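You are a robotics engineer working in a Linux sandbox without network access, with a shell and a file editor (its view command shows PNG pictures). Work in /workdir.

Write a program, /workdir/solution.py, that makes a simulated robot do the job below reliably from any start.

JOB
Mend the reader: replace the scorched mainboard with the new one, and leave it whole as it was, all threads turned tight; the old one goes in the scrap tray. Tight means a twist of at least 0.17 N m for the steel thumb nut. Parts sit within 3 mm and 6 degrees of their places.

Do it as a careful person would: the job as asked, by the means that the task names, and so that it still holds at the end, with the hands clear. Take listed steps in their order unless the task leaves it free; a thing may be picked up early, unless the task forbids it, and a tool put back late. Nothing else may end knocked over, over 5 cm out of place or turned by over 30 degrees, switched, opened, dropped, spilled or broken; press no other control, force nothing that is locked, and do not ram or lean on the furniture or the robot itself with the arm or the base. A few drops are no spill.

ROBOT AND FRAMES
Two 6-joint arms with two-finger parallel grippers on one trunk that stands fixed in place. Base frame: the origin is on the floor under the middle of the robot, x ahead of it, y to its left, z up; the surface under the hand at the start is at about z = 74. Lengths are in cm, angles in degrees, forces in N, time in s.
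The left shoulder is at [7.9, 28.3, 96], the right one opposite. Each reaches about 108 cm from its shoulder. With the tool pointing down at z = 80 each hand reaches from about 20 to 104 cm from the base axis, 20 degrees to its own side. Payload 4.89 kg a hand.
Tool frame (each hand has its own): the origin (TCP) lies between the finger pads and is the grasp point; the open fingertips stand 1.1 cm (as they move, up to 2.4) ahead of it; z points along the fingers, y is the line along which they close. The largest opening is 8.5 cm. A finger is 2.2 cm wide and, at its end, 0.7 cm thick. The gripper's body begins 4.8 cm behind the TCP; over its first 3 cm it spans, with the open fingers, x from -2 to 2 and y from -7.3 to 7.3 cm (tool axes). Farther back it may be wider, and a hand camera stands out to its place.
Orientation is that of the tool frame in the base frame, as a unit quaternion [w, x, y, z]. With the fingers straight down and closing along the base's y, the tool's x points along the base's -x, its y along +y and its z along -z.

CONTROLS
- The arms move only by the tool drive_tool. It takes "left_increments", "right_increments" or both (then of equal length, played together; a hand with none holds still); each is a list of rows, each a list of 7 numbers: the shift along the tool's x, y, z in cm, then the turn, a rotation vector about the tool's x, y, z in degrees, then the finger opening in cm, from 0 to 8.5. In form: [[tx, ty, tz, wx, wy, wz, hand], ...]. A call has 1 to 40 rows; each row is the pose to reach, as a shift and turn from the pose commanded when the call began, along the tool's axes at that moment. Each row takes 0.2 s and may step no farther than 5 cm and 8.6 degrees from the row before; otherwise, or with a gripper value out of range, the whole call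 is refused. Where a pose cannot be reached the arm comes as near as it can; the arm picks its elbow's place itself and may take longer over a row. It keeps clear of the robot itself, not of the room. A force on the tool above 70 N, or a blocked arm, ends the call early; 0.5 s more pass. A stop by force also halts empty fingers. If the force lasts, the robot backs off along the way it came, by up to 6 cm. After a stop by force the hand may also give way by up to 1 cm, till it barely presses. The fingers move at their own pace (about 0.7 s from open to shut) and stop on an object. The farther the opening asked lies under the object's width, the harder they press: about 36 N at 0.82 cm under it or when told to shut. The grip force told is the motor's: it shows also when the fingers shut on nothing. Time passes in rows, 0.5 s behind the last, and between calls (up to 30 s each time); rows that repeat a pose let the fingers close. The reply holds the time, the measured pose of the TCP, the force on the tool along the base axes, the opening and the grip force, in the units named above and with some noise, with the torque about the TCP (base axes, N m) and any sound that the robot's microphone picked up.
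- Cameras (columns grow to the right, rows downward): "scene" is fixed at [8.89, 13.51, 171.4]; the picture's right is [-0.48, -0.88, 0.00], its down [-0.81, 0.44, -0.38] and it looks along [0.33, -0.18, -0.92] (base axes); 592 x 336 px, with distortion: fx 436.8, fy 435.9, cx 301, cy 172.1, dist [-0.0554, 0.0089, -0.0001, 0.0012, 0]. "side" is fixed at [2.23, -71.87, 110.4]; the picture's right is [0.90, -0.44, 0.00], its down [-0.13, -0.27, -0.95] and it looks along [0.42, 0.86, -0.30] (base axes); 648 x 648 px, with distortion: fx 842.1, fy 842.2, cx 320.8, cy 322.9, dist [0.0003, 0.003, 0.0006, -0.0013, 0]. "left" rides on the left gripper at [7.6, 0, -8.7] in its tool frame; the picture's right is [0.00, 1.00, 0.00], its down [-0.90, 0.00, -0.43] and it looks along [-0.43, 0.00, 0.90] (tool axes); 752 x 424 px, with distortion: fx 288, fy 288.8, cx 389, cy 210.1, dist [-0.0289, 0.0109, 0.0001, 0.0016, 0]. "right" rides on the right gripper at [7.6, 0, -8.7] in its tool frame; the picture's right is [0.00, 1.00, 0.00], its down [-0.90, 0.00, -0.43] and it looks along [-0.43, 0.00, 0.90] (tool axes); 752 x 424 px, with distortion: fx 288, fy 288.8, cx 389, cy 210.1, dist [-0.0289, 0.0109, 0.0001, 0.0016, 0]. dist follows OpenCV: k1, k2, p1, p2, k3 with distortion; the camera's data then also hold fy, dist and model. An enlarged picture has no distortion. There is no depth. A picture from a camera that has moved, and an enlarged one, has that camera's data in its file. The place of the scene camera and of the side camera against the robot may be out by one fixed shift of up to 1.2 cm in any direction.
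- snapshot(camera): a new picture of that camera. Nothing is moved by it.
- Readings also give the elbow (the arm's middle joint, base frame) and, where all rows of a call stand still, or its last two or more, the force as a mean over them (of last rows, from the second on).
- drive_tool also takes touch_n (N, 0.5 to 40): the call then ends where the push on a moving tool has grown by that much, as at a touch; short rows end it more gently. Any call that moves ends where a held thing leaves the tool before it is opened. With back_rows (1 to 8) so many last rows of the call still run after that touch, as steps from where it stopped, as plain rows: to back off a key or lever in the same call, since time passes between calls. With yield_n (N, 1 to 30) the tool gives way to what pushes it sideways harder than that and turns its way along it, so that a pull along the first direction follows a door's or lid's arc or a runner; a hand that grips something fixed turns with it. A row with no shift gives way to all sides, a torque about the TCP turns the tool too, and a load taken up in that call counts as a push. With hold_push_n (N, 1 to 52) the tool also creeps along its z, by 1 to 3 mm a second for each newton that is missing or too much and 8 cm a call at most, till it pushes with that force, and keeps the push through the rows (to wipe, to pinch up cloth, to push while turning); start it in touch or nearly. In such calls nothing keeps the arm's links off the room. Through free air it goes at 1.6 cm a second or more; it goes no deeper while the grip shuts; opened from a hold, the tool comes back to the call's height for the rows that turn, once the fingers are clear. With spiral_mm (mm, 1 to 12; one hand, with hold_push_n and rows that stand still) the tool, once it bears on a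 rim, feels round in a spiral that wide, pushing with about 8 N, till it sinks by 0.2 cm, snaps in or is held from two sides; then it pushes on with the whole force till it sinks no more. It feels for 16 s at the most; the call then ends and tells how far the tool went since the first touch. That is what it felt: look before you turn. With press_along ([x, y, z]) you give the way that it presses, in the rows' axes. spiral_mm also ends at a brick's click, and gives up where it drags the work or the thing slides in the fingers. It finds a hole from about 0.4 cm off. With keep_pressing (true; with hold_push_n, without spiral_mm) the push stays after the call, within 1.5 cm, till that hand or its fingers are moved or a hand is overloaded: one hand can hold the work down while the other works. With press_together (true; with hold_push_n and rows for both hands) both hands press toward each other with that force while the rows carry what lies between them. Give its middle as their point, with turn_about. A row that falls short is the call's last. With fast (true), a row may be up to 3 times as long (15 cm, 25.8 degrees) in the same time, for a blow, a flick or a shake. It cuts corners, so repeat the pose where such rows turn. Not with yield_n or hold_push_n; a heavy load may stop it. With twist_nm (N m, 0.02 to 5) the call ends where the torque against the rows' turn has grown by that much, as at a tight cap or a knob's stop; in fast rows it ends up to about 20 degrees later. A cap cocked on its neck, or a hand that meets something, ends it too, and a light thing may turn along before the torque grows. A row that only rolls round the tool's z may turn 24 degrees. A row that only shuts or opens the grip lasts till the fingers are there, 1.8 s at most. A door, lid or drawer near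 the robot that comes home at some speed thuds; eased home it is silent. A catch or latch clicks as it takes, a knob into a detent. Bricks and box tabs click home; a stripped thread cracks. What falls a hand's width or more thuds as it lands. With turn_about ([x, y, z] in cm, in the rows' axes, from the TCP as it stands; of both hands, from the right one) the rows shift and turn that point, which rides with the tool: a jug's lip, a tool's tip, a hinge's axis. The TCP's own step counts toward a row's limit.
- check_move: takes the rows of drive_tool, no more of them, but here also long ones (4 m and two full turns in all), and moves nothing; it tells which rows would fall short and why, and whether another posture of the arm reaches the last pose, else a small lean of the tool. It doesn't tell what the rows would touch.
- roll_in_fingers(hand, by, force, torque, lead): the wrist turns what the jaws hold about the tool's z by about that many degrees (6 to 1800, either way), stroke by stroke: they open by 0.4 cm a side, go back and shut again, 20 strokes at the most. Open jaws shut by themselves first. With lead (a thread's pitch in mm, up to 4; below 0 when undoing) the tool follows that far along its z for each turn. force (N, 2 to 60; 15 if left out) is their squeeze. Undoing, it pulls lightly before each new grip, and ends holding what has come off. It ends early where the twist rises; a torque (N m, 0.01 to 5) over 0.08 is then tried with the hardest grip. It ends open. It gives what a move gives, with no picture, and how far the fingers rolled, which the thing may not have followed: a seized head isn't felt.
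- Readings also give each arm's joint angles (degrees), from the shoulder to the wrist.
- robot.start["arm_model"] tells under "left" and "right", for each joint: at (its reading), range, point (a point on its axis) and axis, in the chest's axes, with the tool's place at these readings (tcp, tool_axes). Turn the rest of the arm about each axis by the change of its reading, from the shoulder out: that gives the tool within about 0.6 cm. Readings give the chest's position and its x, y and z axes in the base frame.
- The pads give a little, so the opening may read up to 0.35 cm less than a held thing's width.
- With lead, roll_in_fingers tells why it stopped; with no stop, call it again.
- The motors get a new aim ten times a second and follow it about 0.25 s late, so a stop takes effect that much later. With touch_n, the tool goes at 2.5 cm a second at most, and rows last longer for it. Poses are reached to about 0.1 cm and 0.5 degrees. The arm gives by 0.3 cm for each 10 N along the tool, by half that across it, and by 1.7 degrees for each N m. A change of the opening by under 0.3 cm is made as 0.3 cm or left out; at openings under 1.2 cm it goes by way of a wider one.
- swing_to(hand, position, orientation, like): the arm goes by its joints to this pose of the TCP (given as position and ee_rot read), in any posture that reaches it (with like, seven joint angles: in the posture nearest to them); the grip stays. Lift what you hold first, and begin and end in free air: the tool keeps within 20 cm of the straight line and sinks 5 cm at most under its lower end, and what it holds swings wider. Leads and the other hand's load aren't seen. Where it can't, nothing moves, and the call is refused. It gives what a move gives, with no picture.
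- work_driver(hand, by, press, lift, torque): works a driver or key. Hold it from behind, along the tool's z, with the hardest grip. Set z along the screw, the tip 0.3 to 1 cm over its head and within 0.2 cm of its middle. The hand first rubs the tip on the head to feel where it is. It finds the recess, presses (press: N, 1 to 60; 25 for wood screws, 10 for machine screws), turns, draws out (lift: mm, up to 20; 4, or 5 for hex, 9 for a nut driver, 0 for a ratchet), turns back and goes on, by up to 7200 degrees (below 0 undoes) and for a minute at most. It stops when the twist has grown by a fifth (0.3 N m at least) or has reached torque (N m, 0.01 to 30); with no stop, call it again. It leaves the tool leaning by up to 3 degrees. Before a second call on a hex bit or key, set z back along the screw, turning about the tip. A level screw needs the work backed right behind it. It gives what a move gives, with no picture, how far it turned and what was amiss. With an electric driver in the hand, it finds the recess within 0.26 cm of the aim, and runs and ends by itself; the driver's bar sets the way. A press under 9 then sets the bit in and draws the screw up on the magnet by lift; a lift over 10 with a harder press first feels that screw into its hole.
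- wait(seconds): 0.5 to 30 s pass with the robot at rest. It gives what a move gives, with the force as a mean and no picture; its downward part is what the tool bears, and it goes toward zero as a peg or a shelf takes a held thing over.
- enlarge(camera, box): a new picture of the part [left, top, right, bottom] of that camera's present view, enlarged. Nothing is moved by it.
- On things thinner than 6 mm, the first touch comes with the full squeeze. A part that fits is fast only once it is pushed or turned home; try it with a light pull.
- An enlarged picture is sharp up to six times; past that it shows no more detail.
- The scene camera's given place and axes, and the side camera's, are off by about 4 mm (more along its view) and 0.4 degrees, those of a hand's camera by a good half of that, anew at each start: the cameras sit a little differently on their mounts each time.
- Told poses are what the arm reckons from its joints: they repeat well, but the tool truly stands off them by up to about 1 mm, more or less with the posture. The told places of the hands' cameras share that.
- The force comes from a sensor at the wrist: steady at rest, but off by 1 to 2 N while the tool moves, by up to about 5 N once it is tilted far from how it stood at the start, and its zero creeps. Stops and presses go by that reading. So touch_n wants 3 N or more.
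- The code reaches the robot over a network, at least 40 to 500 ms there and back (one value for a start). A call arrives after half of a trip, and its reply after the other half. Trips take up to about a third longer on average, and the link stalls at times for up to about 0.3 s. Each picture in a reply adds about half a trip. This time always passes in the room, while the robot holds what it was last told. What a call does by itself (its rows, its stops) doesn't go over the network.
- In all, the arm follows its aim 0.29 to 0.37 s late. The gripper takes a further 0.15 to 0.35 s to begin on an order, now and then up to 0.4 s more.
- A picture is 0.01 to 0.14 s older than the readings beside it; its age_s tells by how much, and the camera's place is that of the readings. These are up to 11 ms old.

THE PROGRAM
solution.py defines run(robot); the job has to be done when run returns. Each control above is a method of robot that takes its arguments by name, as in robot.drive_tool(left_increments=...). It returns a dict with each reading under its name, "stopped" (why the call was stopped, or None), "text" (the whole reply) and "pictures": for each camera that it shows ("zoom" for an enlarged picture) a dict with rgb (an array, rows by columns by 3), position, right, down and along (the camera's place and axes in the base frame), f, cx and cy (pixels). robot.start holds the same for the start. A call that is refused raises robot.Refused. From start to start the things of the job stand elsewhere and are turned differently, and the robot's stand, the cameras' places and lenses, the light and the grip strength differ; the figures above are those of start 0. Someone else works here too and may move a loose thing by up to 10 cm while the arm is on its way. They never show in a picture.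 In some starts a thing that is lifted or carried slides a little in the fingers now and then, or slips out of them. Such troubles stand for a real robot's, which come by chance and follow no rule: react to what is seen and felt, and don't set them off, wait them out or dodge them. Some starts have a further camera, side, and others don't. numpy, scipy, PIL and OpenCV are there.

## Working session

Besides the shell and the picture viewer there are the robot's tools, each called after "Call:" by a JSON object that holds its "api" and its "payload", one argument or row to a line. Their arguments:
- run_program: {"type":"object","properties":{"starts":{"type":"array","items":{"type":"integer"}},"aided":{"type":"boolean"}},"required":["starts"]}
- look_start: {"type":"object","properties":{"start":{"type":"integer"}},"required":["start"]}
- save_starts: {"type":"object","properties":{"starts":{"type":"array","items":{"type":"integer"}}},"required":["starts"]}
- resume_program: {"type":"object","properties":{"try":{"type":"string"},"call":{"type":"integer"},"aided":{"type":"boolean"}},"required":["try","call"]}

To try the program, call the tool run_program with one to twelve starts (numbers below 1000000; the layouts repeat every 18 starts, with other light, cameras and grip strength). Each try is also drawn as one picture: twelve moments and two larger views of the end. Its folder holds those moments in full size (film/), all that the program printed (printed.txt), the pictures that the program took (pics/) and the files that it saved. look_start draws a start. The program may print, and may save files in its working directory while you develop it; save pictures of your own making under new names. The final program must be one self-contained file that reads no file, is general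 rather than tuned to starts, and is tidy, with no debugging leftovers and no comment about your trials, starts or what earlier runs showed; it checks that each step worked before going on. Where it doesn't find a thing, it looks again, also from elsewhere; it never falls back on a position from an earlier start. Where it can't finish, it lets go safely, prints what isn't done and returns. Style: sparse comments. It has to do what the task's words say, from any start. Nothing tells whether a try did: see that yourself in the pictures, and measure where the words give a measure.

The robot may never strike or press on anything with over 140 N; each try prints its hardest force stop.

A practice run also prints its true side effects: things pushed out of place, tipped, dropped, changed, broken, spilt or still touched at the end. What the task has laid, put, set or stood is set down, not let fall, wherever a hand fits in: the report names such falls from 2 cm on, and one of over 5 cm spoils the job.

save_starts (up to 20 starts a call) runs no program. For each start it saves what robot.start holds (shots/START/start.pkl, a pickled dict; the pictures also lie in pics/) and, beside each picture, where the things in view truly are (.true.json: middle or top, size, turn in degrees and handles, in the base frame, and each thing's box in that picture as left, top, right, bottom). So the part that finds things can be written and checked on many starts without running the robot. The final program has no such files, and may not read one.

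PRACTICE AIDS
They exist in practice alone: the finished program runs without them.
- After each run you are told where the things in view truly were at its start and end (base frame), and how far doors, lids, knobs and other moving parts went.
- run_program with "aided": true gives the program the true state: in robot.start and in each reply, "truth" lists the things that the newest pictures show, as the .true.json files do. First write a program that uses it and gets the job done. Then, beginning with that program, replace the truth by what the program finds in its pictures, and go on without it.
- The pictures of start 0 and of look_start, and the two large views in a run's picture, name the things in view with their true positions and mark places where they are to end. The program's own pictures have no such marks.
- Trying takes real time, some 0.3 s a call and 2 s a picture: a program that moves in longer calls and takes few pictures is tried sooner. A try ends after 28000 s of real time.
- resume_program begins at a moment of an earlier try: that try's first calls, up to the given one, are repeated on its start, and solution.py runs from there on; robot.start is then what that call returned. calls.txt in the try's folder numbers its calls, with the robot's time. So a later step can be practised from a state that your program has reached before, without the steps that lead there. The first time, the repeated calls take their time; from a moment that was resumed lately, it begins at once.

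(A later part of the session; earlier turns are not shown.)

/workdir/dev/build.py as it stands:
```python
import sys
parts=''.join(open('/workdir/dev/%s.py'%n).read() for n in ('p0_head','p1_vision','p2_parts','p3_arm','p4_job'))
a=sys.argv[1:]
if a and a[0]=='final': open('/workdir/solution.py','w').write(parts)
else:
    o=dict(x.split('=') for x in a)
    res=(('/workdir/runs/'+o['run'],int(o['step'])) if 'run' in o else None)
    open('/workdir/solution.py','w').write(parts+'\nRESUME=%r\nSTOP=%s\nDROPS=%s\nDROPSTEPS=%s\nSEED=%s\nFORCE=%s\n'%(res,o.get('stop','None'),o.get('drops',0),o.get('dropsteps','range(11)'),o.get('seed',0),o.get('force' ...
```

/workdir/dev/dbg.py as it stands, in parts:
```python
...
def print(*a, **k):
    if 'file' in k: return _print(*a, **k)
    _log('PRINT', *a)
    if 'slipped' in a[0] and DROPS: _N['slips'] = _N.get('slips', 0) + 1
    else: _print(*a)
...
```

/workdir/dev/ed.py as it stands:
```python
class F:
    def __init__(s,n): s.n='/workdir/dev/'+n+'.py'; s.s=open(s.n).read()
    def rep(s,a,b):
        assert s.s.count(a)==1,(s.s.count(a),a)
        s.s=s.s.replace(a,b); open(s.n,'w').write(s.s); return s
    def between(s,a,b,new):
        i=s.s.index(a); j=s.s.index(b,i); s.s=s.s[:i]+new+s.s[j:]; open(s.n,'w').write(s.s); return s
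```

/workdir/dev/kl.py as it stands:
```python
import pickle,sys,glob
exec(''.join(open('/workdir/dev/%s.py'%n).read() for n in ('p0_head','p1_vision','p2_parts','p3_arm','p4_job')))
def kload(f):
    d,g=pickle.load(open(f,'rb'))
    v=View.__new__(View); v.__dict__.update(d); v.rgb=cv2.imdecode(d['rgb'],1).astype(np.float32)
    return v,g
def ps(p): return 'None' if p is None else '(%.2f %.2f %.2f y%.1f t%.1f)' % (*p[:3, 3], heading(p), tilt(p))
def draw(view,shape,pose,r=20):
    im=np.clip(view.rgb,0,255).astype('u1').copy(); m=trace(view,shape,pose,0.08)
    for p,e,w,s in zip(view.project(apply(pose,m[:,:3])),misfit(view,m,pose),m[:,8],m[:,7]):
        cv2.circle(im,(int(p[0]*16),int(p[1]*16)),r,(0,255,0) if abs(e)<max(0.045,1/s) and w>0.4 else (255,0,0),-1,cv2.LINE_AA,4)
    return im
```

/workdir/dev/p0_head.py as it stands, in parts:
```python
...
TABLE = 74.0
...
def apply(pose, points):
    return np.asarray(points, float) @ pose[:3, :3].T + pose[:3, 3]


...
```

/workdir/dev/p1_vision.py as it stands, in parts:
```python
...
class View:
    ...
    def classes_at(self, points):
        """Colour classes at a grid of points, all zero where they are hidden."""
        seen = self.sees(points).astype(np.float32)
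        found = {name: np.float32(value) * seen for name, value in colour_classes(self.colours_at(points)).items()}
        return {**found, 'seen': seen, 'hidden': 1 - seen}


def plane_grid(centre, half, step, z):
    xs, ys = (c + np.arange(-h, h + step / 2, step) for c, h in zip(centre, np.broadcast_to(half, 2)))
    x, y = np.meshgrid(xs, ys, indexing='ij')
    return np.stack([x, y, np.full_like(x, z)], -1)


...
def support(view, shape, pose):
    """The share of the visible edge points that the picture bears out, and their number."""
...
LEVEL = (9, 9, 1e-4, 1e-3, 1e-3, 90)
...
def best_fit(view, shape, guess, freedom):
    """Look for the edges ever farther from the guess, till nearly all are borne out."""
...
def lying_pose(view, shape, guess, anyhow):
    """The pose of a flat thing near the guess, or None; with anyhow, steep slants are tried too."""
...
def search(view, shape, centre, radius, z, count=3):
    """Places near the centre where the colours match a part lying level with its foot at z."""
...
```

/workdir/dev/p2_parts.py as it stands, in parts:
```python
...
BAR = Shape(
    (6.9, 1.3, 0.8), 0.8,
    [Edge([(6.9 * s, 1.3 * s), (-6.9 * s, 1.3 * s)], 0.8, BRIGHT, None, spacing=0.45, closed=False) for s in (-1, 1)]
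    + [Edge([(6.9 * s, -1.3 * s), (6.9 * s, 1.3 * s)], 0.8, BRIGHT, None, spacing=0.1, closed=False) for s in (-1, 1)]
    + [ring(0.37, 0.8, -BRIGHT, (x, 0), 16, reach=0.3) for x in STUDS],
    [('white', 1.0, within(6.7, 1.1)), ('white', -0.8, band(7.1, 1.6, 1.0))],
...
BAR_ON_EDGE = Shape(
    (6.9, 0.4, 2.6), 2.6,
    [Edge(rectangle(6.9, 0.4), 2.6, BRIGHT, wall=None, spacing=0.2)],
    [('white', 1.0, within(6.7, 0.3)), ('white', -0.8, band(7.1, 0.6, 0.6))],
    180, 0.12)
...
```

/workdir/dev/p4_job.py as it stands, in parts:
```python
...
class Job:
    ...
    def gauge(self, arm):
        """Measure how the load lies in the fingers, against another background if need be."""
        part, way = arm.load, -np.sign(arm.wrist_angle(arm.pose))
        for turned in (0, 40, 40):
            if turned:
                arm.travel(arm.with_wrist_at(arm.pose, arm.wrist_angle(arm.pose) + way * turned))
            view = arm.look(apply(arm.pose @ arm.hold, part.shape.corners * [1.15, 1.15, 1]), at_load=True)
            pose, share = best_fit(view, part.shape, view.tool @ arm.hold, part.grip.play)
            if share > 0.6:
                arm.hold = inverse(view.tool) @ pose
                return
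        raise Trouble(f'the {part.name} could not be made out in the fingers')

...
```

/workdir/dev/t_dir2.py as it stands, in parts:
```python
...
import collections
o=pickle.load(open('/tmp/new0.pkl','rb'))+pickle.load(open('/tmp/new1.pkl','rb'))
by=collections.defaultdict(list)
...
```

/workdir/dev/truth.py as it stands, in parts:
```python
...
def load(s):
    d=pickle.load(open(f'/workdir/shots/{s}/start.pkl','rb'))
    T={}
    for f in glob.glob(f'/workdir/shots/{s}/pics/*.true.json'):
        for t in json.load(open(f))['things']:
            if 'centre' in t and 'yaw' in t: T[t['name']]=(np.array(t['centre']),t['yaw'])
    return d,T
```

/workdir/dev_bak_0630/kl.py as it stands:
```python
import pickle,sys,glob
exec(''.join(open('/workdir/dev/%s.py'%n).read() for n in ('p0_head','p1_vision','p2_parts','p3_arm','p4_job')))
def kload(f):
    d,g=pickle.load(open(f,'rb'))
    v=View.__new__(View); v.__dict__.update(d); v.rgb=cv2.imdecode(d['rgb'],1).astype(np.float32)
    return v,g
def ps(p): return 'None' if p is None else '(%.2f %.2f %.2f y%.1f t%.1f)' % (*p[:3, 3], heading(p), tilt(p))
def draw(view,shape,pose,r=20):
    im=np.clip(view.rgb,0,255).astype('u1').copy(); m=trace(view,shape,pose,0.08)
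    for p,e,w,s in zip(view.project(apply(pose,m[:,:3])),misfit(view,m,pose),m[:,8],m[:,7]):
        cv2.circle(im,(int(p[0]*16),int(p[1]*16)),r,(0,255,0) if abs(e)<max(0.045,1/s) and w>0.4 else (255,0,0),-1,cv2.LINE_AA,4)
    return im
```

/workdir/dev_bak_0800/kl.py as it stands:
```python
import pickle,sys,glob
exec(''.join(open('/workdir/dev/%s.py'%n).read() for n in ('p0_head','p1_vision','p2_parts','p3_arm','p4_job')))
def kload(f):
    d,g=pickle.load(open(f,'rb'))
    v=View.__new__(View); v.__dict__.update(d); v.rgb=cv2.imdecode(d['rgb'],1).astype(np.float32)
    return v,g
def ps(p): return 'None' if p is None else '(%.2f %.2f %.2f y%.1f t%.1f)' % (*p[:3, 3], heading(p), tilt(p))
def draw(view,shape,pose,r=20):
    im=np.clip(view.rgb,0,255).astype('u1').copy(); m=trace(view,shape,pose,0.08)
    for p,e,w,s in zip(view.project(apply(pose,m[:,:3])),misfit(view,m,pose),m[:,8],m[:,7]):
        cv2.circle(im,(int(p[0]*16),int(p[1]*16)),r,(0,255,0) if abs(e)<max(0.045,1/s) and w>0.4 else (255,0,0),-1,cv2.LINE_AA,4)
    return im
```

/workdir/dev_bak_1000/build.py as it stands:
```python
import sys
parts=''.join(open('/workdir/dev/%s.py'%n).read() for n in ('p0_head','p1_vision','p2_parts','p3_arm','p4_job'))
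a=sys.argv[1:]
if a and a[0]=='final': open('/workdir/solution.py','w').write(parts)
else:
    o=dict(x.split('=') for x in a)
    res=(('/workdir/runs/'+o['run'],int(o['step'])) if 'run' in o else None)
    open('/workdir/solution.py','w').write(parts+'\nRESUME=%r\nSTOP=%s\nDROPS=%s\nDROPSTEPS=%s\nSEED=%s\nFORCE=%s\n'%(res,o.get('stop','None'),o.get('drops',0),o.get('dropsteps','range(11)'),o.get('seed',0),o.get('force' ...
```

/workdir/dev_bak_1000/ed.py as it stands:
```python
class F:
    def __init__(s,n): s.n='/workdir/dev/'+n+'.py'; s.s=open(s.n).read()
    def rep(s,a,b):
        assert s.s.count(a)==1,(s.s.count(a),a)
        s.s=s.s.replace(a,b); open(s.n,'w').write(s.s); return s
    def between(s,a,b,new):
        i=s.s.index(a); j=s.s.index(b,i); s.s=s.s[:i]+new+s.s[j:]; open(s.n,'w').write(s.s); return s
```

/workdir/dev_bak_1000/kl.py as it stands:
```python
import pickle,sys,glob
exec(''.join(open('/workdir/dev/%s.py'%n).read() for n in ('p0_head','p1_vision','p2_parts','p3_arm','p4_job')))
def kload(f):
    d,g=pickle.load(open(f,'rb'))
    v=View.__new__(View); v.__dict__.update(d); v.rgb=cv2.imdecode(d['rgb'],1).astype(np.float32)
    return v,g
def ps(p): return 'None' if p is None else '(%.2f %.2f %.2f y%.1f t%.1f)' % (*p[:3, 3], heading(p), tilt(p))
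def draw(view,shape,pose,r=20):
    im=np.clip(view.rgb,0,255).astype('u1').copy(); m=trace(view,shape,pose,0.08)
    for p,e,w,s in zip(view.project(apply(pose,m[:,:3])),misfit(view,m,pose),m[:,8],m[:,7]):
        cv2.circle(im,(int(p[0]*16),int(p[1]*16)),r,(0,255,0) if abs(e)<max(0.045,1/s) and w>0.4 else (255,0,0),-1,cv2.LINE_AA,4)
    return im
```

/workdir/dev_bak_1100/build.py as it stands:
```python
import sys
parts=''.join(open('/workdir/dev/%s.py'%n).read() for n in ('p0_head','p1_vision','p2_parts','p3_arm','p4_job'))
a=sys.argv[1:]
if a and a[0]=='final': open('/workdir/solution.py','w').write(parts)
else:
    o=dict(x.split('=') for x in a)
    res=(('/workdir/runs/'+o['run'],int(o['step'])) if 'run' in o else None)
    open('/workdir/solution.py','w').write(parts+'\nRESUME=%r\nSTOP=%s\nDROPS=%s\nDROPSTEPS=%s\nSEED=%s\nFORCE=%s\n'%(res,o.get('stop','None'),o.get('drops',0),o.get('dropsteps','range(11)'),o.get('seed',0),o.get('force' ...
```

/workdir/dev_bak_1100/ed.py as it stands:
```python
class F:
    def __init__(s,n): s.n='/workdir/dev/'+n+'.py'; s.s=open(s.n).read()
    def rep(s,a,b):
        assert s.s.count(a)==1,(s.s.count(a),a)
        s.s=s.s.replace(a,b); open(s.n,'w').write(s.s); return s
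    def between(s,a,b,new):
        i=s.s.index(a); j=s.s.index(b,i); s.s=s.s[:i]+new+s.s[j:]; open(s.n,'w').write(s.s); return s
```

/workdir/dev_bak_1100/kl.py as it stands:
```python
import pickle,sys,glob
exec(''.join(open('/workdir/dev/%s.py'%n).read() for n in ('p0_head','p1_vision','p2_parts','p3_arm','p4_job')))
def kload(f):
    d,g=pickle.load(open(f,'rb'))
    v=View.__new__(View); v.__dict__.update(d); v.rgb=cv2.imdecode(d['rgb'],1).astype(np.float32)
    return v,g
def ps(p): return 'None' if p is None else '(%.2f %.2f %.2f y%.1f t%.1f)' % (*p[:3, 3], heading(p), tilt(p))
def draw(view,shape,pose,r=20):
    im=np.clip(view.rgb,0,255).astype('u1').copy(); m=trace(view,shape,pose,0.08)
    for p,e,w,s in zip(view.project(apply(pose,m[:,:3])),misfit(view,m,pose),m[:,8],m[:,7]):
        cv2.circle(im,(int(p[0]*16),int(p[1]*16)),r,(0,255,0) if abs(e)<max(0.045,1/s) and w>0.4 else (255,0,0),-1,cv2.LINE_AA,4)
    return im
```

```bash
cd /workdir/dev && python - <<'E'
from ed import F
f=F('p4_job')
f.rep("""            if share > 0.6:
                arm.hold""","""            if share > (0.8 if part.shape.slender else 0.6):
                arm.hold""")
E
cat > t_fb.py <<'E'
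from kl import *
import glob,sys
for f in sorted(glob.glob('/workdir/runs/02[14589]*/k*barA.pkl'))[int(sys.argv[1])::2]:
    v,g=kload(f)
    p=lying_pose(v,BAR,g,True); sh=support(v,BAR,p)[0] if p is not None else 0
    mat=v.classes_at(apply(p,plane_grid((0,0),(6.0,1.1),0.2,0.8)))['mat'].mean() if p is not None else -1
    pl,sc=search(v,BAR_ON_EDGE,g[:3,3],4,TABLE,1)[0]
    q,s2=best_fit(v,BAR_ON_EDGE,pl,LEVEL) if sc>0.5 else (pl,0)
    if sh<0.9 or sc>0.7: print(f[14:-9].replace('_start',' '),ps(p),'sh %.2f mat %.2f | edge sc %.2f sh %.2f'%(sh,mat,sc,s2),flush=True)
E
(timeout 575 python t_fb.py 0 >/tmp/o0.txt & timeout 575 python t_fb.py 1 > /tmp/o1.txt; wait); sort /tmp/o0.txt /tmp/o1.txt | cut -c1-120
```

```text
024 1006/k0295 None sh 0.00 mat -1.00 | edge sc 0.62 sh 0.89
024 1007/k0151 None sh 0.00 mat -1.00 | edge sc 0.20 sh 0.00
024 1009/k0166 None sh 0.00 mat -1.00 | edge sc 0.60 sh 0.94
025 1012/k0256 (43.21 28.60 79.03 y97.9 t41.0) sh 0.65 mat 0.66 | edge sc 0.98 sh 1.00
025 1012/k0268 None sh 0.00 mat -1.00 | edge sc 0.98 sh 1.00
025 1012/k0275 (42.93 28.54 79.06 y95.4 t36.8) sh 0.69 mat 0.62 | edge sc 0.99 sh 1.00
025 1012/k0282 (45.47 26.94 75.96 y98.0 t18.6) sh 0.60 mat 0.60 | edge sc 0.99 sh 1.00
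025 1012/k0289 None sh 0.00 mat -1.00 | edge sc 0.94 sh 1.00
025 1012/k0296 (45.53 27.14 75.83 y96.5 t21.3) sh 0.60 mat 0.57 | edge sc 0.96 sh 1.00
025 1012/k0303 None sh 0.00 mat -1.00 | edge sc 0.98 sh 1.00
025 1012/k0310 None sh 0.00 mat -1.00 | edge sc 0.98 sh 1.00
025 1012/k0317 None sh 0.00 mat -1.00 | edge sc 0.98 sh 1.00
025 1014/k0135 None sh 0.00 mat -1.00 | edge sc 1.00 sh 1.00
025 1014/k0142 None sh 0.00 mat -1.00 | edge sc 1.00 sh 1.00
025 1014/k0149 None sh 0.00 mat -1.00 | edge sc 0.99 sh 1.00
025 1014/k0156 None sh 0.00 mat -1.00 | edge sc 1.00 sh 1.00
025 1014/k0163 None sh 0.00 mat -1.00 | edge sc 1.00 sh 1.00
025 1014/k0170 None sh 0.00 mat -1.00 | edge sc 1.00 sh 1.00
025 1014/k0177 None sh 0.00 mat -1.00 | edge sc 1.00 sh 1.00
025 1014/k0184 None sh 0.00 mat -1.00 | edge sc 1.00 sh 1.00
025 1014/k0191 None sh 0.00 mat -1.00 | edge sc 1.00 sh 1.00
025 1015/k0210 None sh 0.00 mat -1.00 | edge sc 0.64 sh 0.10
025 1016/k0152 None sh 0.00 mat -1.00 | edge sc 0.62 sh 0.90
025 1018/k0247 (65.76 15.06 76.65 y81.6 t0.0) sh 0.88 mat 0.00 | edge sc 0.64 sh 0.96
025 1021/k0270 (40.21 15.65 76.65 y84.7 t0.0) sh 0.90 mat 0.00 | edge sc 0.64 sh 0.53
028 1026/k0141 None sh 0.00 mat -1.00 | edge sc 0.67 sh 0.90
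028 1031/k0193 (38.90 9.04 76.65 y36.1 t0.0) sh 0.90 mat 0.00 | edge sc 0.68 sh 0.50
028 1033/k0138 None sh 0.00 mat -1.00 | edge sc 0.63 sh 1.00
029 1038/k0251 None sh 0.00 mat -1.00 | edge sc 0.15 sh 0.00
029 1039/k0265 (40.28 15.91 76.65 y85.3 t0.0) sh 0.88 mat 0.00 | edge sc 0.68 sh 0.94
029 1044/k0184 (39.52 14.83 76.65 y63.3 t0.0) sh 0.88 mat 0.00 | edge sc 0.62 sh 0.96
029 1046/k0141 None sh 0.00 mat -1.00 | edge sc 0.59 sh 0.09
029 1047/k0144 (44.82 6.91 76.65 y45.9 t0.0) sh 0.90 mat 0.00 | edge sc 0.66 sh 0.97
```

```bash
cd /workdir/dev && python - <<'E'
from kl import *
import collections
o=pickle.load(open('/tmp/new0.pkl','rb'))+pickle.load(open('/tmp/new1.pkl','rb'))
for tag in ('housing','nut','cover','board','tray'):
    print(tag,'None:',dict(collections.Counter(f[14:].split('/')[0].replace('_start',' ') for f,t,a,b,s in o if t==tag and b is None)))
    print('   weak:',[(f[14:-4].replace('_start',' '),round(s,2)) for f,t,a,b,s in sorted(o,key=lambda x:x[4]) if t==tag and b is not None and s<0.72][:14])
E
```

```text
housing None: {'021 70': 1, '021 73': 1, '021 74': 1, '025 1017': 1, '025 1020': 1, '025 1022': 1, '028 1024': 1, '028 1029': 1, '028 1030': 1, '028 1033': 1, '028 1035': 1, '029 1037': 1, '029 1043': 1, '021 72': 1, '021 75': 1, '021 77': 1, '021 79': 1, '025 1012': 1, '025 1015': 1, '025 1018': 1, '028 1031': 1, '028 1034': 1, '029 1036': 1, '029 1038': 1, '029 1040': 1, '029 1042': 1, '029 1044': 1, '029 1047': 1}
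   weak: [('021 69/k0280_housing', 0.31), ('021 80/k0131_housing', 0.61), ('029 1045/k0139_housing', 0.62), ('029 1042/k0367_housing', 0.63), ('029 1042/k0382_housing', 0.63), ('029 1042/k0410_housing', 0.63), ('025 1016/k0159_housing', 0.65), ('029 1042/k0352_housing', 0.66), ('028 1028/k0140_housing', 0.66), ('029 1042/k0423_housing', 0.66), ('028 1026/k0152_housing', 0.69), ('025 1013/k0143_housing', 0.69), ('029 1047/k0313_housing', 0.71)]
nut None: {'021 69': 2, '021 72': 1, '021 74': 2, '021 75': 3, '021 79': 3, '021 80': 5, '025 1012': 2, '025 1013': 2, '025 1014': 1, '025 1016': 2, '025 1017': 1, '025 1018': 2, '025 1019': 1, '025 1021': 1, '025 1022': 2, '028 1024': 2, '028 1026': 1, '028 1027': 3, '028 1031': 3, '028 1032': 7, '028 1035': 1, '029 1037': 2, '029 1038': 3, '029 1040': 4, '029 1041': 4, '029 1045': 1, '029 1046': 2, '021 63': 1, '021 73': 1, '021 76': 1, '025 1020': 1, '028 1030': 1, '028 1033': 1, '029 1043': 1}
   weak: [('028 1032/k0089_nut', 0.6), ('025 1020/k0403_nut', 0.65), ('028 1024/k0324_nut', 0.71)]
cover None: {'029 1037': 2, '028 1030': 1, '029 1036': 1}
   weak: [('028 1027/k0009_cover', 0.67), ('028 1025/k0009_cover', 0.71)]
board None: {'028 1030': 1, '025 1018': 1}
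   weak: []
tray None: {}
   weak: [('028 1026/k0254_tray', 0.61), ('028 1026/k0261_tray', 0.69)]
```

```bash
cd /workdir/runs && for r in 021_start80 029_start1040 029_start1041; do grep -v "refine\|choose" $r/log.txt | grep -B3 -A4 "thumb nut None" | grep "find\|->\|=====" | cut -c1-140 | head -24; echo; done
```

```text
[  54  153.3]    -> cover (67.02 13.41 76.00 y100.3 t0.0) from (66.97 13.32 76.00 y100.0 t0.0) 
[  55  153.3]    -> second thumb nut None from (65.93 19.41 78.00 y100.3 t0.0) 
[  55  153.3] find left second thumb nut 
[  57  156.5]    -> second thumb nut (65.89 19.40 78.00 y100.3 t0.0) from (65.93 19.41 78.00 y100.3 t0.0) 
[ 256  619.0]    -> cover (66.85 13.87 76.00 y100.2 t0.0) from (66.98 13.66 76.00 y100.5 t0.0) 
[ 257  619.0]    -> first thumb nut None from (67.93 7.87 78.60 y100.2 t0.0) 
[ 257  619.0] find left first thumb nut 
[ 259  622.1]    -> first thumb nut (68.05 7.90 78.60 y100.2 t0.0) from (67.93 7.87 78.60 y100.2 t0.0) 
[ 261  624.9]    -> cover (66.84 13.87 76.00 y100.2 t0.0) from (66.85 13.87 76.00 y100.2 t0.0) 
[ 262  624.9]    -> first thumb nut None from (67.92 7.87 78.60 y100.2 t0.0) 
[ 262  624.9] find left first thumb nut 
[ 264  628.1]    -> first thumb nut (68.05 7.91 78.60 y100.2 t0.0) from (67.92 7.87 78.60 y100.2 t0.0) 
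[ 321  783.0]    -> cover (66.87 13.93 76.00 y100.8 t0.0) from (66.90 13.95 76.00 y100.4 t0.0) 
[ 322  783.0]    -> second thumb nut None from (65.72 19.92 78.60 y100.8 t0.0) 
[ 322  783.0] find left second thumb nut 
[ 324  786.3]    -> second thumb nut (65.74 19.91 78.60 y100.8 t0.0) from (65.72 19.92 78.60 y100.8 t0.0) 
[ 326  789.0]    -> cover (66.86 13.91 76.00 y100.8 t0.0) from (66.87 13.93 76.00 y100.8 t0.0) 
[ 327  789.0]    -> second thumb nut None from (65.72 19.90 78.60 y100.8 t0.0) 
[ 327  789.0] find left second thumb nut 
[ 329  792.2]    -> second thumb nut (65.75 19.92 78.60 y100.8 t0.0) from (65.72 19.90 78.60 y100.8 t0.0) 

[ 352  690.9]    -> cover (62.23 15.39 76.00 y95.8 t0.0) from (62.30 15.34 76.00 y96.4 t0.0) 
[ 353  690.9]    -> first thumb nut None from (62.84 9.32 78.60 y95.8 t0.0) 
[ 353  690.9] find left first thumb nut 
[ 355  693.2]    -> first thumb nut (62.89 9.30 78.60 y95.8 t0.0) from (62.84 9.32 78.60 y95.8 t0.0) 
[ 357  695.3]    -> cover (62.19 15.39 76.00 y95.8 t0.0) from (62.23 15.39 76.00 y95.8 t0.0) 
[ 358  695.3]    -> first thumb nut None from (62.81 9.32 78.60 y95.8 t0.0) 
[ 358  695.3] find left first thumb nut 
[ 360  697.6]    -> first thumb nut (62.88 9.29 78.60 y95.8 t0.0) from (62.81 9.32 78.60 y95.8 t0.0) 
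[ 446  880.5]    -> cover (62.09 15.42 76.00 y96.1 t0.0) from (62.15 15.34 76.00 y95.7 t0.0) 
[ 447  880.5]    -> second thumb nut None from (61.43 21.48 78.60 y96.1 t0.0) 
[ 447  880.5] find left second thumb nut 
[ 449  882.7]    -> second thumb nut (61.51 21.50 78.60 y96.1 t0.0) from (61.43 21.48 78.60 y96.1 t0.0) 
[ 451  884.9]    -> cover (62.09 15.40 76.00 y96.1 t0.0) from (62.09 15.42 76.00 y96.1 t0.0) 
[ 452  884.9]    -> second thumb nut None from (61.43 21.46 78.60 y96.1 t0.0) 
[ 452  884.9] find left second thumb nut 
[ 454  887.1]    -> second thumb nut (61.51 21.48 78.60 y96.1 t0.0) from (61.43 21.46 78.60 y96.1 t0.0) 

[ 395  922.6]    -> cover (86.90 0.76 76.00 y86.9 t0.0) from (86.92 0.78 76.00 y87.0 t0.0) 
[ 396  922.6]    -> first thumb nut None from (86.57 -5.33 78.60 y86.9 t0.0) 
[ 396  922.6] find right first thumb nut 
[ 398  925.7]    -> first thumb nut (86.57 -5.28 78.60 y86.9 t0.0) from (86.57 -5.33 78.60 y86.9 t0.0) 
[ 400  928.3]    -> cover (86.89 0.77 76.00 y86.9 t0.0) from (86.90 0.76 76.00 y86.9 t0.0) 
[ 401  928.3]    -> first thumb nut None from (86.56 -5.32 78.60 y86.9 t0.0) 
[ 401  928.3] find right first thumb nut 
[ 403  931.3]    -> first thumb nut (86.53 -5.28 78.60 y86.9 t0.0) from (86.56 -5.32 78.60 y86.9 t0.0) 
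[ 519 1256.9]    -> cover (86.84 0.63 76.00 y87.0 t0.0) from (86.89 0.64 76.00 y86.6 t0.0) 
[ 520 1256.9]    -> second thumb nut None from (87.16 6.72 78.60 y87.0 t0.0) 
[ 520 1256.9] find left second thumb nut 
[ 522 1259.8]    -> second thumb nut (87.16 6.79 78.60 y87.0 t0.0) from (87.16 6.72 78.60 y87.0 t0.0) 
[ 524 1262.4]    -> cover (86.82 0.63 76.00 y87.0 t0.0) from (86.84 0.63 76.00 y87.0 t0.0) 
[ 525 1262.4]    -> second thumb nut None from (87.13 6.72 78.60 y87.0 t0.0) 
[ 525 1262.4] find left second thumb nut 
[ 527 1265.3]    -> second thumb nut (87.19 6.78 78.60 y87.0 t0.0) from (87.13 6.72 78.60 y87.0 t0.0) 
```

```bash
cd /workdir/dev && (python mock.py 0 3 6 9 > /tmp/m1b.txt 2>&1 & python mock.py 11 13 15 17 > /tmp/m2b.txt 2>&1; wait); grep -v "^  " /tmp/m1b.txt /tmp/m2b.txt | cut -c1-90; awk 'length>120 {print FILENAME":"FNR}' p*.py; python build.py drops=1 seed=3; rm -rf /workdir/dev_bak_1100; cp -r /workdir/dev /workdir/dev_bak_1200; df -h /workdir | tail -1
```

```text
/tmp/m1b.txt:0 clock 613 room 2.6 stretch 70.5 w 160 cpu 14 nut:l0 nut:l0 cov:l0 bar:l0 bo
/tmp/m1b.txt:3 clock 615 room 1.7 stretch 62.2 w 160 cpu 14 nut:l0 nut:l0 cov:l0 bar:l0 bo
/tmp/m1b.txt:6 clock 609 room 1.6 stretch 77.4 w 160 cpu 14 nut:l0 nut:l0 cov:l0 bar:l0 bo
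/tmp/m1b.txt:9 clock 630 room 2.6 stretch 73.0 w 161 cpu 14 nut:l0 nut:l0 cov:l0 bar:l0 bo
/tmp/m2b.txt:11 clock 632 room 1.3 stretch 81.1 w 160 cpu 14 nut:l0 nut:l0 cov:l0 bar:l0 b
/tmp/m2b.txt:13 clock 605 room -0.7 stretch 59.0 w 160 cpu 14 nut:l0 nut:l0 cov:l0 bar:l0 
/tmp/m2b.txt:15 clock 642 room 2.6 stretch 81.2 w 160 cpu 15 nut:l0 nut:r0 cov:l0 bar:l0 b
/tmp/m2b.txt:17 clock 610 room -0.4 stretch 79.8 w 160 cpu 14 nut:l0 nut:l0 cov:l0 bar:l0 
/dev/vda        252G  8.2G   74G  11% /
```

Call:
{"api": "run_program", "payload": {
  "starts": [1042,1043,1048,1049,1050,1051,1052,1053,1054,1055,1056,1057]
}}

```text
start 1042: the program ran to its end; ended at 1320 s after 527 calls; force stops 0; side effects: none; picture: runs/030_start1042/film.png
truly, at the start (base frame, cm): reader housing middle [50.1, 10.9, 76.7], turned -83.0 degrees; mainboard middle [51.5, -9.6, 75.9], turned -22.0 degrees; yellow cover middle [50.0, 11.6, 77.8], turned -83.0 degrees; steel thumb nut middle [49.3, 17.6, 78.8], turned -83.0 degrees; steel thumb nut middle [50.7, 5.5, 78.8], turned -83.0 degrees; scrap tray top [34.5, -0.4, 74.4], turned -91.0 degrees; leaflet middle [70.5, 0.6, 87.3], turned -84.0 degrees; spare rest middle [51.5, -9.6, 74.7], turned -112.0 degrees; scrap tray middle [34.5, -0.4, 75.3], turned -91.0 degrees
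truly, at the end (base frame, cm): reader housing middle [50.0, 9.7, 76.7], turned -84.0 degrees; mainboard middle [50.0, 10.4, 76.1], turned 6.0 degrees; yellow cover middle [49.9, 10.3, 77.8], turned -84.0 degrees; steel thumb nut middle [49.3, 16.4, 78.8], turned 58.0 degrees; steel thumb nut middle [50.6, 4.3, 78.8], turned 13.0 degrees; scorched mainboard middle [34.5, -0.5, 74.9], turned 89.0 degrees; scrap tray top [34.5, -0.4, 74.4], turned -91.0 degrees; spare rest middle [51.5, -9.6, 74.7], turned -112.0 degrees; scrap tray middle [34.5, -0.4, 75.3], turned -91.0 degrees; leaflet middle [70.5, 0.6, 87.3], turned -84.0 degrees
The reader is mended: new board in, both nuts tight, the old board in the scrap tray.
slips 10 calls 527 clock 1319.5 cpu 58

start 1043: the program ran to its end; ended at 1078 s after 484 calls; force stops 0; side effects: none; picture: runs/030_start1043/film.png
truly, at the start (base frame, cm): reader housing middle [70.8, 17.2, 76.7], turned -93.0 degrees; mainboard middle [77.3, -10.2, 75.9], turned -26.0 degrees; yellow cover middle [70.8, 17.8, 77.8], turned -93.0 degrees; steel thumb nut middle [71.2, 23.9, 78.8], turned -93.0 degrees; steel thumb nut middle [70.5, 11.7, 78.8], turned -93.0 degrees; scrap tray top [61.0, -20.3, 74.4], turned -90.0 degrees; scrap tray middle [61.0, -20.3, 75.3], turned -90.0 degrees; spare rest middle [77.3, -10.2, 74.7], turned -116.0 degrees; leaflet middle [93.9, -7.2, 87.3], turned -92.0 degrees
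truly, at the end (base frame, cm): reader housing middle [71.2, 17.7, 76.7], turned -93.0 degrees; mainboard middle [71.2, 18.4, 76.1], turned -2.0 degrees; white clamp bar middle [71.3, 18.4, 77.1], turned -93.0 degrees; yellow cover middle [71.3, 18.4, 77.8], turned -93.0 degrees; steel thumb nut middle [71.5, 24.5, 78.8], turned -106.0 degrees; steel thumb nut middle [71.0, 12.3, 78.8], turned -36.0 degrees; scorched mainboard middle [61.0, -20.3, 74.9], turned 90.0 degrees; scrap tray top [61.0, -20.3, 74.4], turned -90.0 degrees; scrap tray middle [61.0, -20.3, 75.3], turned -90.0 degrees
The reader is mended: new board in, both nuts tight, the old board in the scrap tray.
slips 9 calls 484 clock 1078.4 cpu 55

start 1048: the program ran to its end; ended at 985 s after 474 calls; force stops 0; side effects: none; picture: runs/030_start1048/film.png
truly, at the start (base frame, cm): reader housing middle [42.7, 10.7, 76.7], turned -79.0 degrees; mainboard middle [49.6, -9.3, 75.9], turned 8.0 degrees; yellow cover middle [42.5, 11.3, 77.8], turned -79.0 degrees; steel thumb nut middle [41.4, 17.3, 78.8], turned -79.0 degrees; steel thumb nut middle [43.7, 5.3, 78.8], turned -79.0 degrees; scrap tray top [36.0, -20.3, 74.4], turned -90.0 degrees; leaflet middle [70.1, 0.1, 87.3], turned -95.0 degrees; spare rest middle [49.6, -9.3, 74.7], turned -82.0 degrees; scrap tray middle [36.0, -20.3, 75.3], turned -90.0 degrees
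truly, at the end (base frame, cm): reader housing middle [42.5, 10.7, 76.7], turned -79.0 degrees; mainboard middle [42.4, 11.4, 76.1], turned 11.0 degrees; white clamp bar middle [42.4, 11.4, 77.1], turned -79.0 degrees; yellow cover middle [42.3, 11.4, 77.8], turned -80.0 degrees; steel thumb nut middle [41.3, 17.4, 78.8], turned 6.0 degrees; steel thumb nut middle [43.5, 5.4, 78.8], turned 29.0 degrees; scorched mainboard middle [36.0, -20.3, 74.9], turned 90.0 degrees; scrap tray top [36.0, -20.3, 74.4], turned -90.0 degrees; scrap tray middle [36.0, -20.3, 75.3], turned -90.0 degrees; spare rest middle [49.5, -9.4, 74.7], turned -82.0 degrees; leaflet middle [70.1, 0.1, 87.3], turned -95.0 degrees
The reader is mended: new board in, both nuts tight, the old board in the scrap tray.
slips 10 calls 474 clock 984.9 cpu 55

start 1049: the program ran to its end; ended at 1417 s after 508 calls; force stops 0; side effects: none; picture: runs/030_start1049/film.png
truly, at the start (base frame, cm): reader housing middle [38.1, 8.8, 76.7], turned -144.0 degrees; mainboard middle [55.4, -15.4, 75.9], turned -9.0 degrees; yellow cover middle [38.6, 9.2, 77.8], turned -144.0 degrees; steel thumb nut middle [43.6, 12.7, 78.8], turned -144.0 degrees; steel thumb nut middle [33.7, 5.6, 78.8], turned -144.0 degrees; scrap tray top [36.0, -20.3, 74.4], turned -90.0 degrees; spare rest middle [55.4, -15.4, 74.7], turned -99.0 degrees; leaflet middle [66.5, 16.5, 87.3], turned -100.0 degrees; scrap tray middle [36.0, -20.3, 75.3], turned -90.0 degrees
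truly, at the end (base frame, cm): reader housing middle [39.0, 8.7, 76.7], turned -144.0 degrees; mainboard middle [39.6, 9.1, 76.1], turned -54.0 degrees; white clamp bar middle [39.5, 9.2, 77.1], turned -144.0 degrees; yellow cover middle [39.6, 9.1, 77.8], turned -144.0 degrees; steel thumb nut middle [44.5, 12.7, 78.8], turned -19.0 degrees; steel thumb nut middle [34.6, 5.5, 78.8], turned -63.0 degrees; scorched mainboard middle [36.1, -20.4, 74.9], turned -90.0 degrees; scrap tray top [36.0, -20.3, 74.4], turned -90.0 degrees; scrap tray middle [36.0, -20.3, 75.3], turned -90.0 degrees; spare rest middle [55.4, -15.4, 74.7], turned -99.0 degrees; leaflet middle [66.5, 16.5, 87.3], turned -100.0 degrees
The reader is mended: new board in, both nuts tight, the old board in the scrap tray.
slips 11 calls 508 clock 1416.6 cpu 62

start 1050: the program ran to its end; ended at 1009 s after 400 calls; force stops 0; side effects: rd nut0 on the floor; picture: runs/030_start1050/film.png
truly, at the start (base frame, cm): reader housing middle [63.8, 20.0, 76.7], turned -117.0 degrees; mainboard middle [69.0, -23.6, 75.9], turned -9.0 degrees; yellow cover middle [64.0, 20.6, 77.8], turned -117.0 degrees; steel thumb nut middle [66.8, 26.0, 78.8], turned -117.0 degrees; steel thumb nut middle [61.3, 15.2, 78.8], turned -117.0 degrees; scrap tray top [69.1, -2.6, 74.4], turned -21.0 degrees; scrap tray middle [69.1, -2.6, 75.3], turned -21.0 degrees; spare rest middle [69.0, -23.6, 74.7], turned -99.0 degrees
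truly, at the end (base frame, cm): reader housing middle [63.8, 20.1, 76.7], turned -117.0 degrees; mainboard middle [69.0, -23.6, 75.9], turned -9.0 degrees; yellow cover middle [64.1, 20.7, 77.8], turned -117.0 degrees; steel thumb nut middle [-73.7, 35.6, 0.7], turned -44.0 degrees; steel thumb nut middle [77.0, 12.1, 74.7], turned -54.0 degrees; scrap tray top [69.1, -2.6, 74.4], turned -21.0 degrees; spare rest middle [69.0, -23.6, 74.7], turned -99.0 degrees; spray bottle trigger middle [29.3, -64.6, 102.5], turned to -0.0 degrees (shut 0.0, open 20.0)
truly, parts that move: spray bottle trigger turns from 0 (shut) to 20 (open) degrees: -0 at the start, -0 to -0 on the way, -0 at the end
Trying again: the second thumb nut was not found.
Trying again: the second thumb nut was not found.
Trying again: the second thumb nut was not found.
Trying again: the second thumb nut was not found.
Trying again: the second thumb nut was not found.
Trying again: the second thumb nut was not found.
Trying again: the second thumb nut was not found.
Trying again: the second thumb nut was not found.
Stopped, as the second thumb nut was not found. Not done: take off the second thumb nut; take off the cover; take off the clamp bar; put the scorched board in the scrap tray; fit the new board; fit the clamp bar; fit the cover; screw the first thumb nut tight; screw the second thumb nut tight.
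slips 2 calls 400 clock 1009.2 cpu 229

start 1051: the program ran to its end; ended at 1211 s after 513 calls; force stops 0; side effects: none; picture: runs/030_start1051/film.png
truly, at the start (base frame, cm): reader housing middle [67.0, 9.0, 76.7], turned -119.0 degrees; mainboard middle [69.5, -22.5, 75.9], turned -15.0 degrees; yellow cover middle [67.3, 9.5, 77.8], turned -119.0 degrees; steel thumb nut middle [70.2, 14.9, 78.8], turned -119.0 degrees; steel thumb nut middle [64.4, 4.2, 78.8], turned -119.0 degrees; scrap tray top [56.0, -20.3, 74.4], turned -90.0 degrees; scrap tray middle [56.0, -20.3, 75.3], turned -90.0 degrees; spare rest middle [69.5, -22.5, 74.7], turned -105.0 degrees; leaflet middle [89.8, 5.4, 87.3], turned -92.0 degrees
truly, at the end (base frame, cm): reader housing middle [67.6, 9.6, 76.7], turned -118.0 degrees; mainboard middle [67.9, 10.1, 76.1], turned -28.0 degrees; white clamp bar middle [67.8, 10.2, 77.1], turned -118.0 degrees; yellow cover middle [67.9, 10.2, 77.8], turned -118.0 degrees; steel thumb nut middle [70.7, 15.6, 78.8], turned -111.0 degrees; steel thumb nut middle [65.0, 4.8, 78.8], turned -16.0 degrees; scorched mainboard middle [56.1, -20.2, 74.9], turned -90.0 degrees; scrap tray top [56.0, -20.3, 74.4], turned -90.0 degrees; scrap tray middle [56.0, -20.3, 75.3], turned -90.0 degrees; spare rest middle [69.5, -22.5, 74.7], turned -105.0 degrees; spray bottle trigger middle [24.2, -64.6, 102.5], turned to -0.0 degrees (shut 0.0, open 20.0)
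truly, parts that move: spray bottle trigger turns from 0 (shut) to 20 (open) degrees: -0 at the start, -0 to -0 on the way, -0 at the end
The reader is mended: new board in, both nuts tight, the old board in the scrap tray.
slips 10 calls 513 clock 1211.0 cpu 61

start 1052: the program ran to its end; ended at 1273 s after 563 calls; force stops 0; side effects: none; picture: runs/030_start1052/film.png
truly, at the start (base frame, cm): reader housing middle [67.0, 12.6, 76.7], turned -80.0 degrees; mainboard middle [68.4, -9.4, 75.9], turned 11.0 degrees; yellow cover middle [66.9, 13.2, 77.8], turned -80.0 degrees; steel thumb nut middle [65.8, 19.2, 78.8], turned -80.0 degrees; steel thumb nut middle [68.0, 7.2, 78.8], turned -80.0 degrees; scrap tray top [56.0, -20.3, 74.4], turned -90.0 degrees; scrap tray middle [56.0, -20.3, 75.3], turned -90.0 degrees; spare rest middle [68.4, -9.4, 74.7], turned -79.0 degrees
truly, at the end (base frame, cm): reader housing middle [67.2, 13.3, 76.7], turned -80.0 degrees; mainboard middle [67.1, 14.0, 76.1], turned 10.0 degrees; yellow cover middle [67.1, 14.1, 77.8], turned -80.0 degrees; steel thumb nut middle [66.0, 20.0, 78.8], turned 43.0 degrees; steel thumb nut middle [68.2, 8.0, 78.8], turned 51.0 degrees; scorched mainboard middle [56.0, -20.3, 74.9], turned 90.0 degrees; scrap tray top [56.0, -20.3, 74.4], turned -90.0 degrees; scrap tray middle [56.0, -20.3, 75.3], turned -90.0 degrees; spare rest middle [68.4, -9.4, 74.7], turned -79.0 degrees
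The reader is mended: new board in, both nuts tight, the old board in the scrap tray.
slips 12 calls 563 clock 1272.5 cpu 59

start 1053: the program ran to its end; ended at 1078 s after 484 calls; force stops 0; side effects: none; picture: runs/030_start1053/film.png
truly, at the start (base frame, cm): reader housing middle [60.9, 12.8, 76.7], turned -102.0 degrees; mainboard middle [84.5, -14.4, 75.9], turned 28.0 degrees; yellow cover middle [61.0, 13.5, 77.8], turned -102.0 degrees; steel thumb nut middle [62.3, 19.4, 78.8], turned -102.0 degrees; steel thumb nut middle [59.8, 7.5, 78.8], turned -102.0 degrees; scrap tray top [56.0, -20.3, 74.4], turned -90.0 degrees; scrap tray middle [56.0, -20.3, 75.3], turned -90.0 degrees; spare rest middle [84.5, -14.4, 74.7], turned -62.0 degrees; leaflet middle [85.0, 15.0, 87.3], turned -77.0 degrees
truly, at the end (base frame, cm): reader housing middle [60.8, 13.4, 76.7], turned -102.0 degrees; mainboard middle [61.0, 14.0, 76.1], turned -12.0 degrees; white clamp bar middle [61.0, 14.0, 77.1], turned -102.0 degrees; yellow cover middle [61.0, 14.0, 77.8], turned -102.0 degrees; steel thumb nut middle [62.3, 20.0, 78.8], turned 5.0 degrees; steel thumb nut middle [59.7, 8.0, 78.8], turned -53.0 degrees; scorched mainboard middle [56.0, -20.3, 74.9], turned -90.0 degrees; scrap tray top [56.0, -20.3, 74.4], turned -90.0 degrees; scrap tray middle [56.0, -20.3, 75.3], turned -90.0 degrees
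Trying again: the new board had to be drawn into the open.
The reader is mended: new board in, both nuts tight, the old board in the scrap tray.
slips 10 calls 484 clock 1078.3 cpu 66

start 1054: the program ran to its end; ended at 1187 s after 507 calls; force stops 0; side effects: none; picture: runs/030_start1054/film.png
truly, at the start (base frame, cm): reader housing middle [65.8, 14.2, 76.7], turned -99.0 degrees; mainboard middle [73.3, -11.6, 75.9], turned -17.0 degrees; yellow cover middle [65.9, 14.9, 77.8], turned -99.0 degrees; steel thumb nut middle [66.8, 20.9, 78.8], turned -99.0 degrees; steel thumb nut middle [65.0, 8.8, 78.8], turned -99.0 degrees; scrap tray top [56.0, -20.3, 74.4], turned -90.0 degrees; scrap tray middle [56.0, -20.3, 75.3], turned -90.0 degrees; spare rest middle [73.3, -11.6, 74.7], turned -107.0 degrees; leaflet middle [92.2, 14.7, 87.3], turned -80.0 degrees
truly, at the end (base frame, cm): reader housing middle [66.1, 14.3, 76.7], turned -99.0 degrees; mainboard middle [66.2, 15.0, 76.1], turned -9.0 degrees; white clamp bar middle [66.2, 15.0, 77.1], turned -99.0 degrees; yellow cover middle [66.1, 15.0, 77.8], turned -99.0 degrees; steel thumb nut middle [67.1, 21.0, 78.8], turned -11.0 degrees; steel thumb nut middle [65.2, 8.9, 78.8], turned -140.0 degrees; scorched mainboard middle [56.1, -20.3, 74.9], turned -90.0 degrees; scrap tray top [56.0, -20.3, 74.4], turned -90.0 degrees; scrap tray middle [56.0, -20.3, 75.3], turned -90.0 degrees; spare rest middle [73.2, -11.6, 74.7], turned -106.0 degrees
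Trying again: the scorched board had to be drawn into the open.
The reader is mended: new board in, both nuts tight, the old board in the scrap tray.
slips 10 calls 507 clock 1186.4 cpu 51

start 1055: the program ran to its end; ended at 1022 s after 458 calls; force stops 0; side effects: none; picture: runs/030_start1055/film.png
truly, at the start (base frame, cm): reader housing middle [77.8, 0.9, 76.7], turned -123.0 degrees; mainboard middle [98.6, -20.1, 75.9], turned -16.0 degrees; yellow cover middle [78.2, 1.5, 77.8], turned -123.0 degrees; steel thumb nut middle [81.4, 6.6, 78.8], turned -123.0 degrees; steel thumb nut middle [74.9, -3.7, 78.8], turned -123.0 degrees; scrap tray top [76.0, -20.3, 74.4], turned -90.0 degrees; scrap tray middle [76.0, -20.3, 75.3], turned -90.0 degrees; leaflet middle [103.4, 12.7, 87.3], turned -86.0 degrees
truly, at the end (base frame, cm): reader housing middle [77.5, 1.2, 76.7], turned -122.0 degrees; mainboard middle [77.8, 1.8, 76.1], turned -32.0 degrees; white clamp bar middle [77.9, 1.8, 77.1], turned -122.0 degrees; yellow cover middle [77.9, 1.9, 77.8], turned -122.0 degrees; steel thumb nut middle [81.1, 7.0, 78.8], turned -45.0 degrees; steel thumb nut middle [74.6, -3.4, 78.8], turned -19.0 degrees; scorched mainboard middle [76.0, -20.2, 74.9], turned -90.0 degrees; scrap tray top [76.0, -20.3, 74.4], turned -90.0 degrees; spray bottle middle [43.0, -68.0, 93.5], turned -110.0 degrees; scrap tray middle [76.0, -20.3, 75.3], turned -90.0 degrees
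The reader is mended: new board in, both nuts tight, the old board in the scrap tray.
slips 10 calls 458 clock 1022.2 cpu 45

start 1056: the program ran to its end; ended at 1445 s after 571 calls; force stops 0; side effects: none; picture: runs/030_start1056/film.png
truly, at the start (base frame, cm): reader housing middle [52.0, 12.4, 76.7], turned -111.0 degrees; mainboard middle [65.4, -8.4, 75.9], turned 12.0 degrees; yellow cover middle [52.3, 13.0, 77.8], turned -111.0 degrees; steel thumb nut middle [54.4, 18.7, 78.8], turned -111.0 degrees; steel thumb nut middle [50.1, 7.3, 78.8], turned -111.0 degrees; scrap tray top [49.7, -13.9, 74.4], turned 92.0 degrees; spare rest middle [65.4, -8.4, 74.7], turned -78.0 degrees; scrap tray middle [49.7, -13.9, 75.3], turned 92.0 degrees; leaflet middle [84.5, 2.9, 87.3], turned -79.0 degrees
truly, at the end (base frame, cm): reader housing middle [52.0, 12.9, 76.7], turned -110.0 degrees; mainboard middle [52.3, 13.5, 76.1], turned -20.0 degrees; white clamp bar middle [52.2, 13.5, 77.1], turned -111.0 degrees; yellow cover middle [52.2, 13.6, 77.8], turned -110.0 degrees; steel thumb nut middle [54.4, 19.2, 78.8], turned -17.0 degrees; steel thumb nut middle [50.1, 7.8, 78.8], turned 168.0 degrees; scorched mainboard middle [49.8, -13.9, 74.9], turned -88.0 degrees; scrap tray top [49.7, -13.9, 74.4], turned 92.0 degrees; scrap tray middle [49.7, -13.9, 75.3], turned 92.0 degrees; spare rest middle [65.2, -8.5, 74.7], turned -78.0 degrees
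Trying again: the new board did not go down into its place.
Trying again: the first thumb nut did not meet a level place.
The reader is mended: new board in, both nuts tight, the old board in the scrap tray.
slips 10 calls 571 clock 1445.2 cpu 67

start 1057: the program ran to its end; ended at 1092 s after 463 calls; force stops 0; side effects: none; picture: runs/030_start1057/film.png
truly, at the start (base frame, cm): reader housing middle [40.1, 15.2, 76.7], turned -95.0 degrees; mainboard middle [54.0, -9.4, 75.9], turned -24.0 degrees; yellow cover middle [40.1, 15.8, 77.8], turned -95.0 degrees; steel thumb nut middle [40.7, 21.9, 78.8], turned -95.0 degrees; steel thumb nut middle [39.6, 9.7, 78.8], turned -95.0 degrees; scrap tray top [38.6, -9.0, 74.4], turned 18.0 degrees; spare rest middle [54.0, -9.4, 74.7], turned -114.0 degrees; leaflet middle [74.2, 7.0, 87.3], turned -80.0 degrees; scrap tray middle [38.6, -9.0, 75.3], turned 18.0 degrees
truly, at the end (base frame, cm): reader housing middle [40.1, 15.6, 76.7], turned -95.0 degrees; mainboard middle [40.2, 16.2, 76.1], turned -5.0 degrees; white clamp bar middle [40.2, 16.3, 77.1], turned -95.0 degrees; yellow cover middle [40.2, 16.2, 77.8], turned -95.0 degrees; steel thumb nut middle [40.8, 22.3, 78.8], turned 1.0 degrees; steel thumb nut middle [39.6, 10.2, 78.8], turned -4.0 degrees; scorched mainboard middle [38.6, -9.1, 74.9], turned 18.0 degrees; scrap tray top [38.6, -9.0, 74.4], turned 18.0 degrees; scrap tray middle [38.6, -9.0, 75.3], turned 18.0 degrees; spare rest middle [54.0, -9.4, 74.7], turned -114.0 degrees
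Trying again: the first thumb nut did not go down into its place.
The reader is mended: new board in, both nuts tight, the old board in the scrap tray.
slips 10 calls 463 clock 1091.9 cpu 58
```

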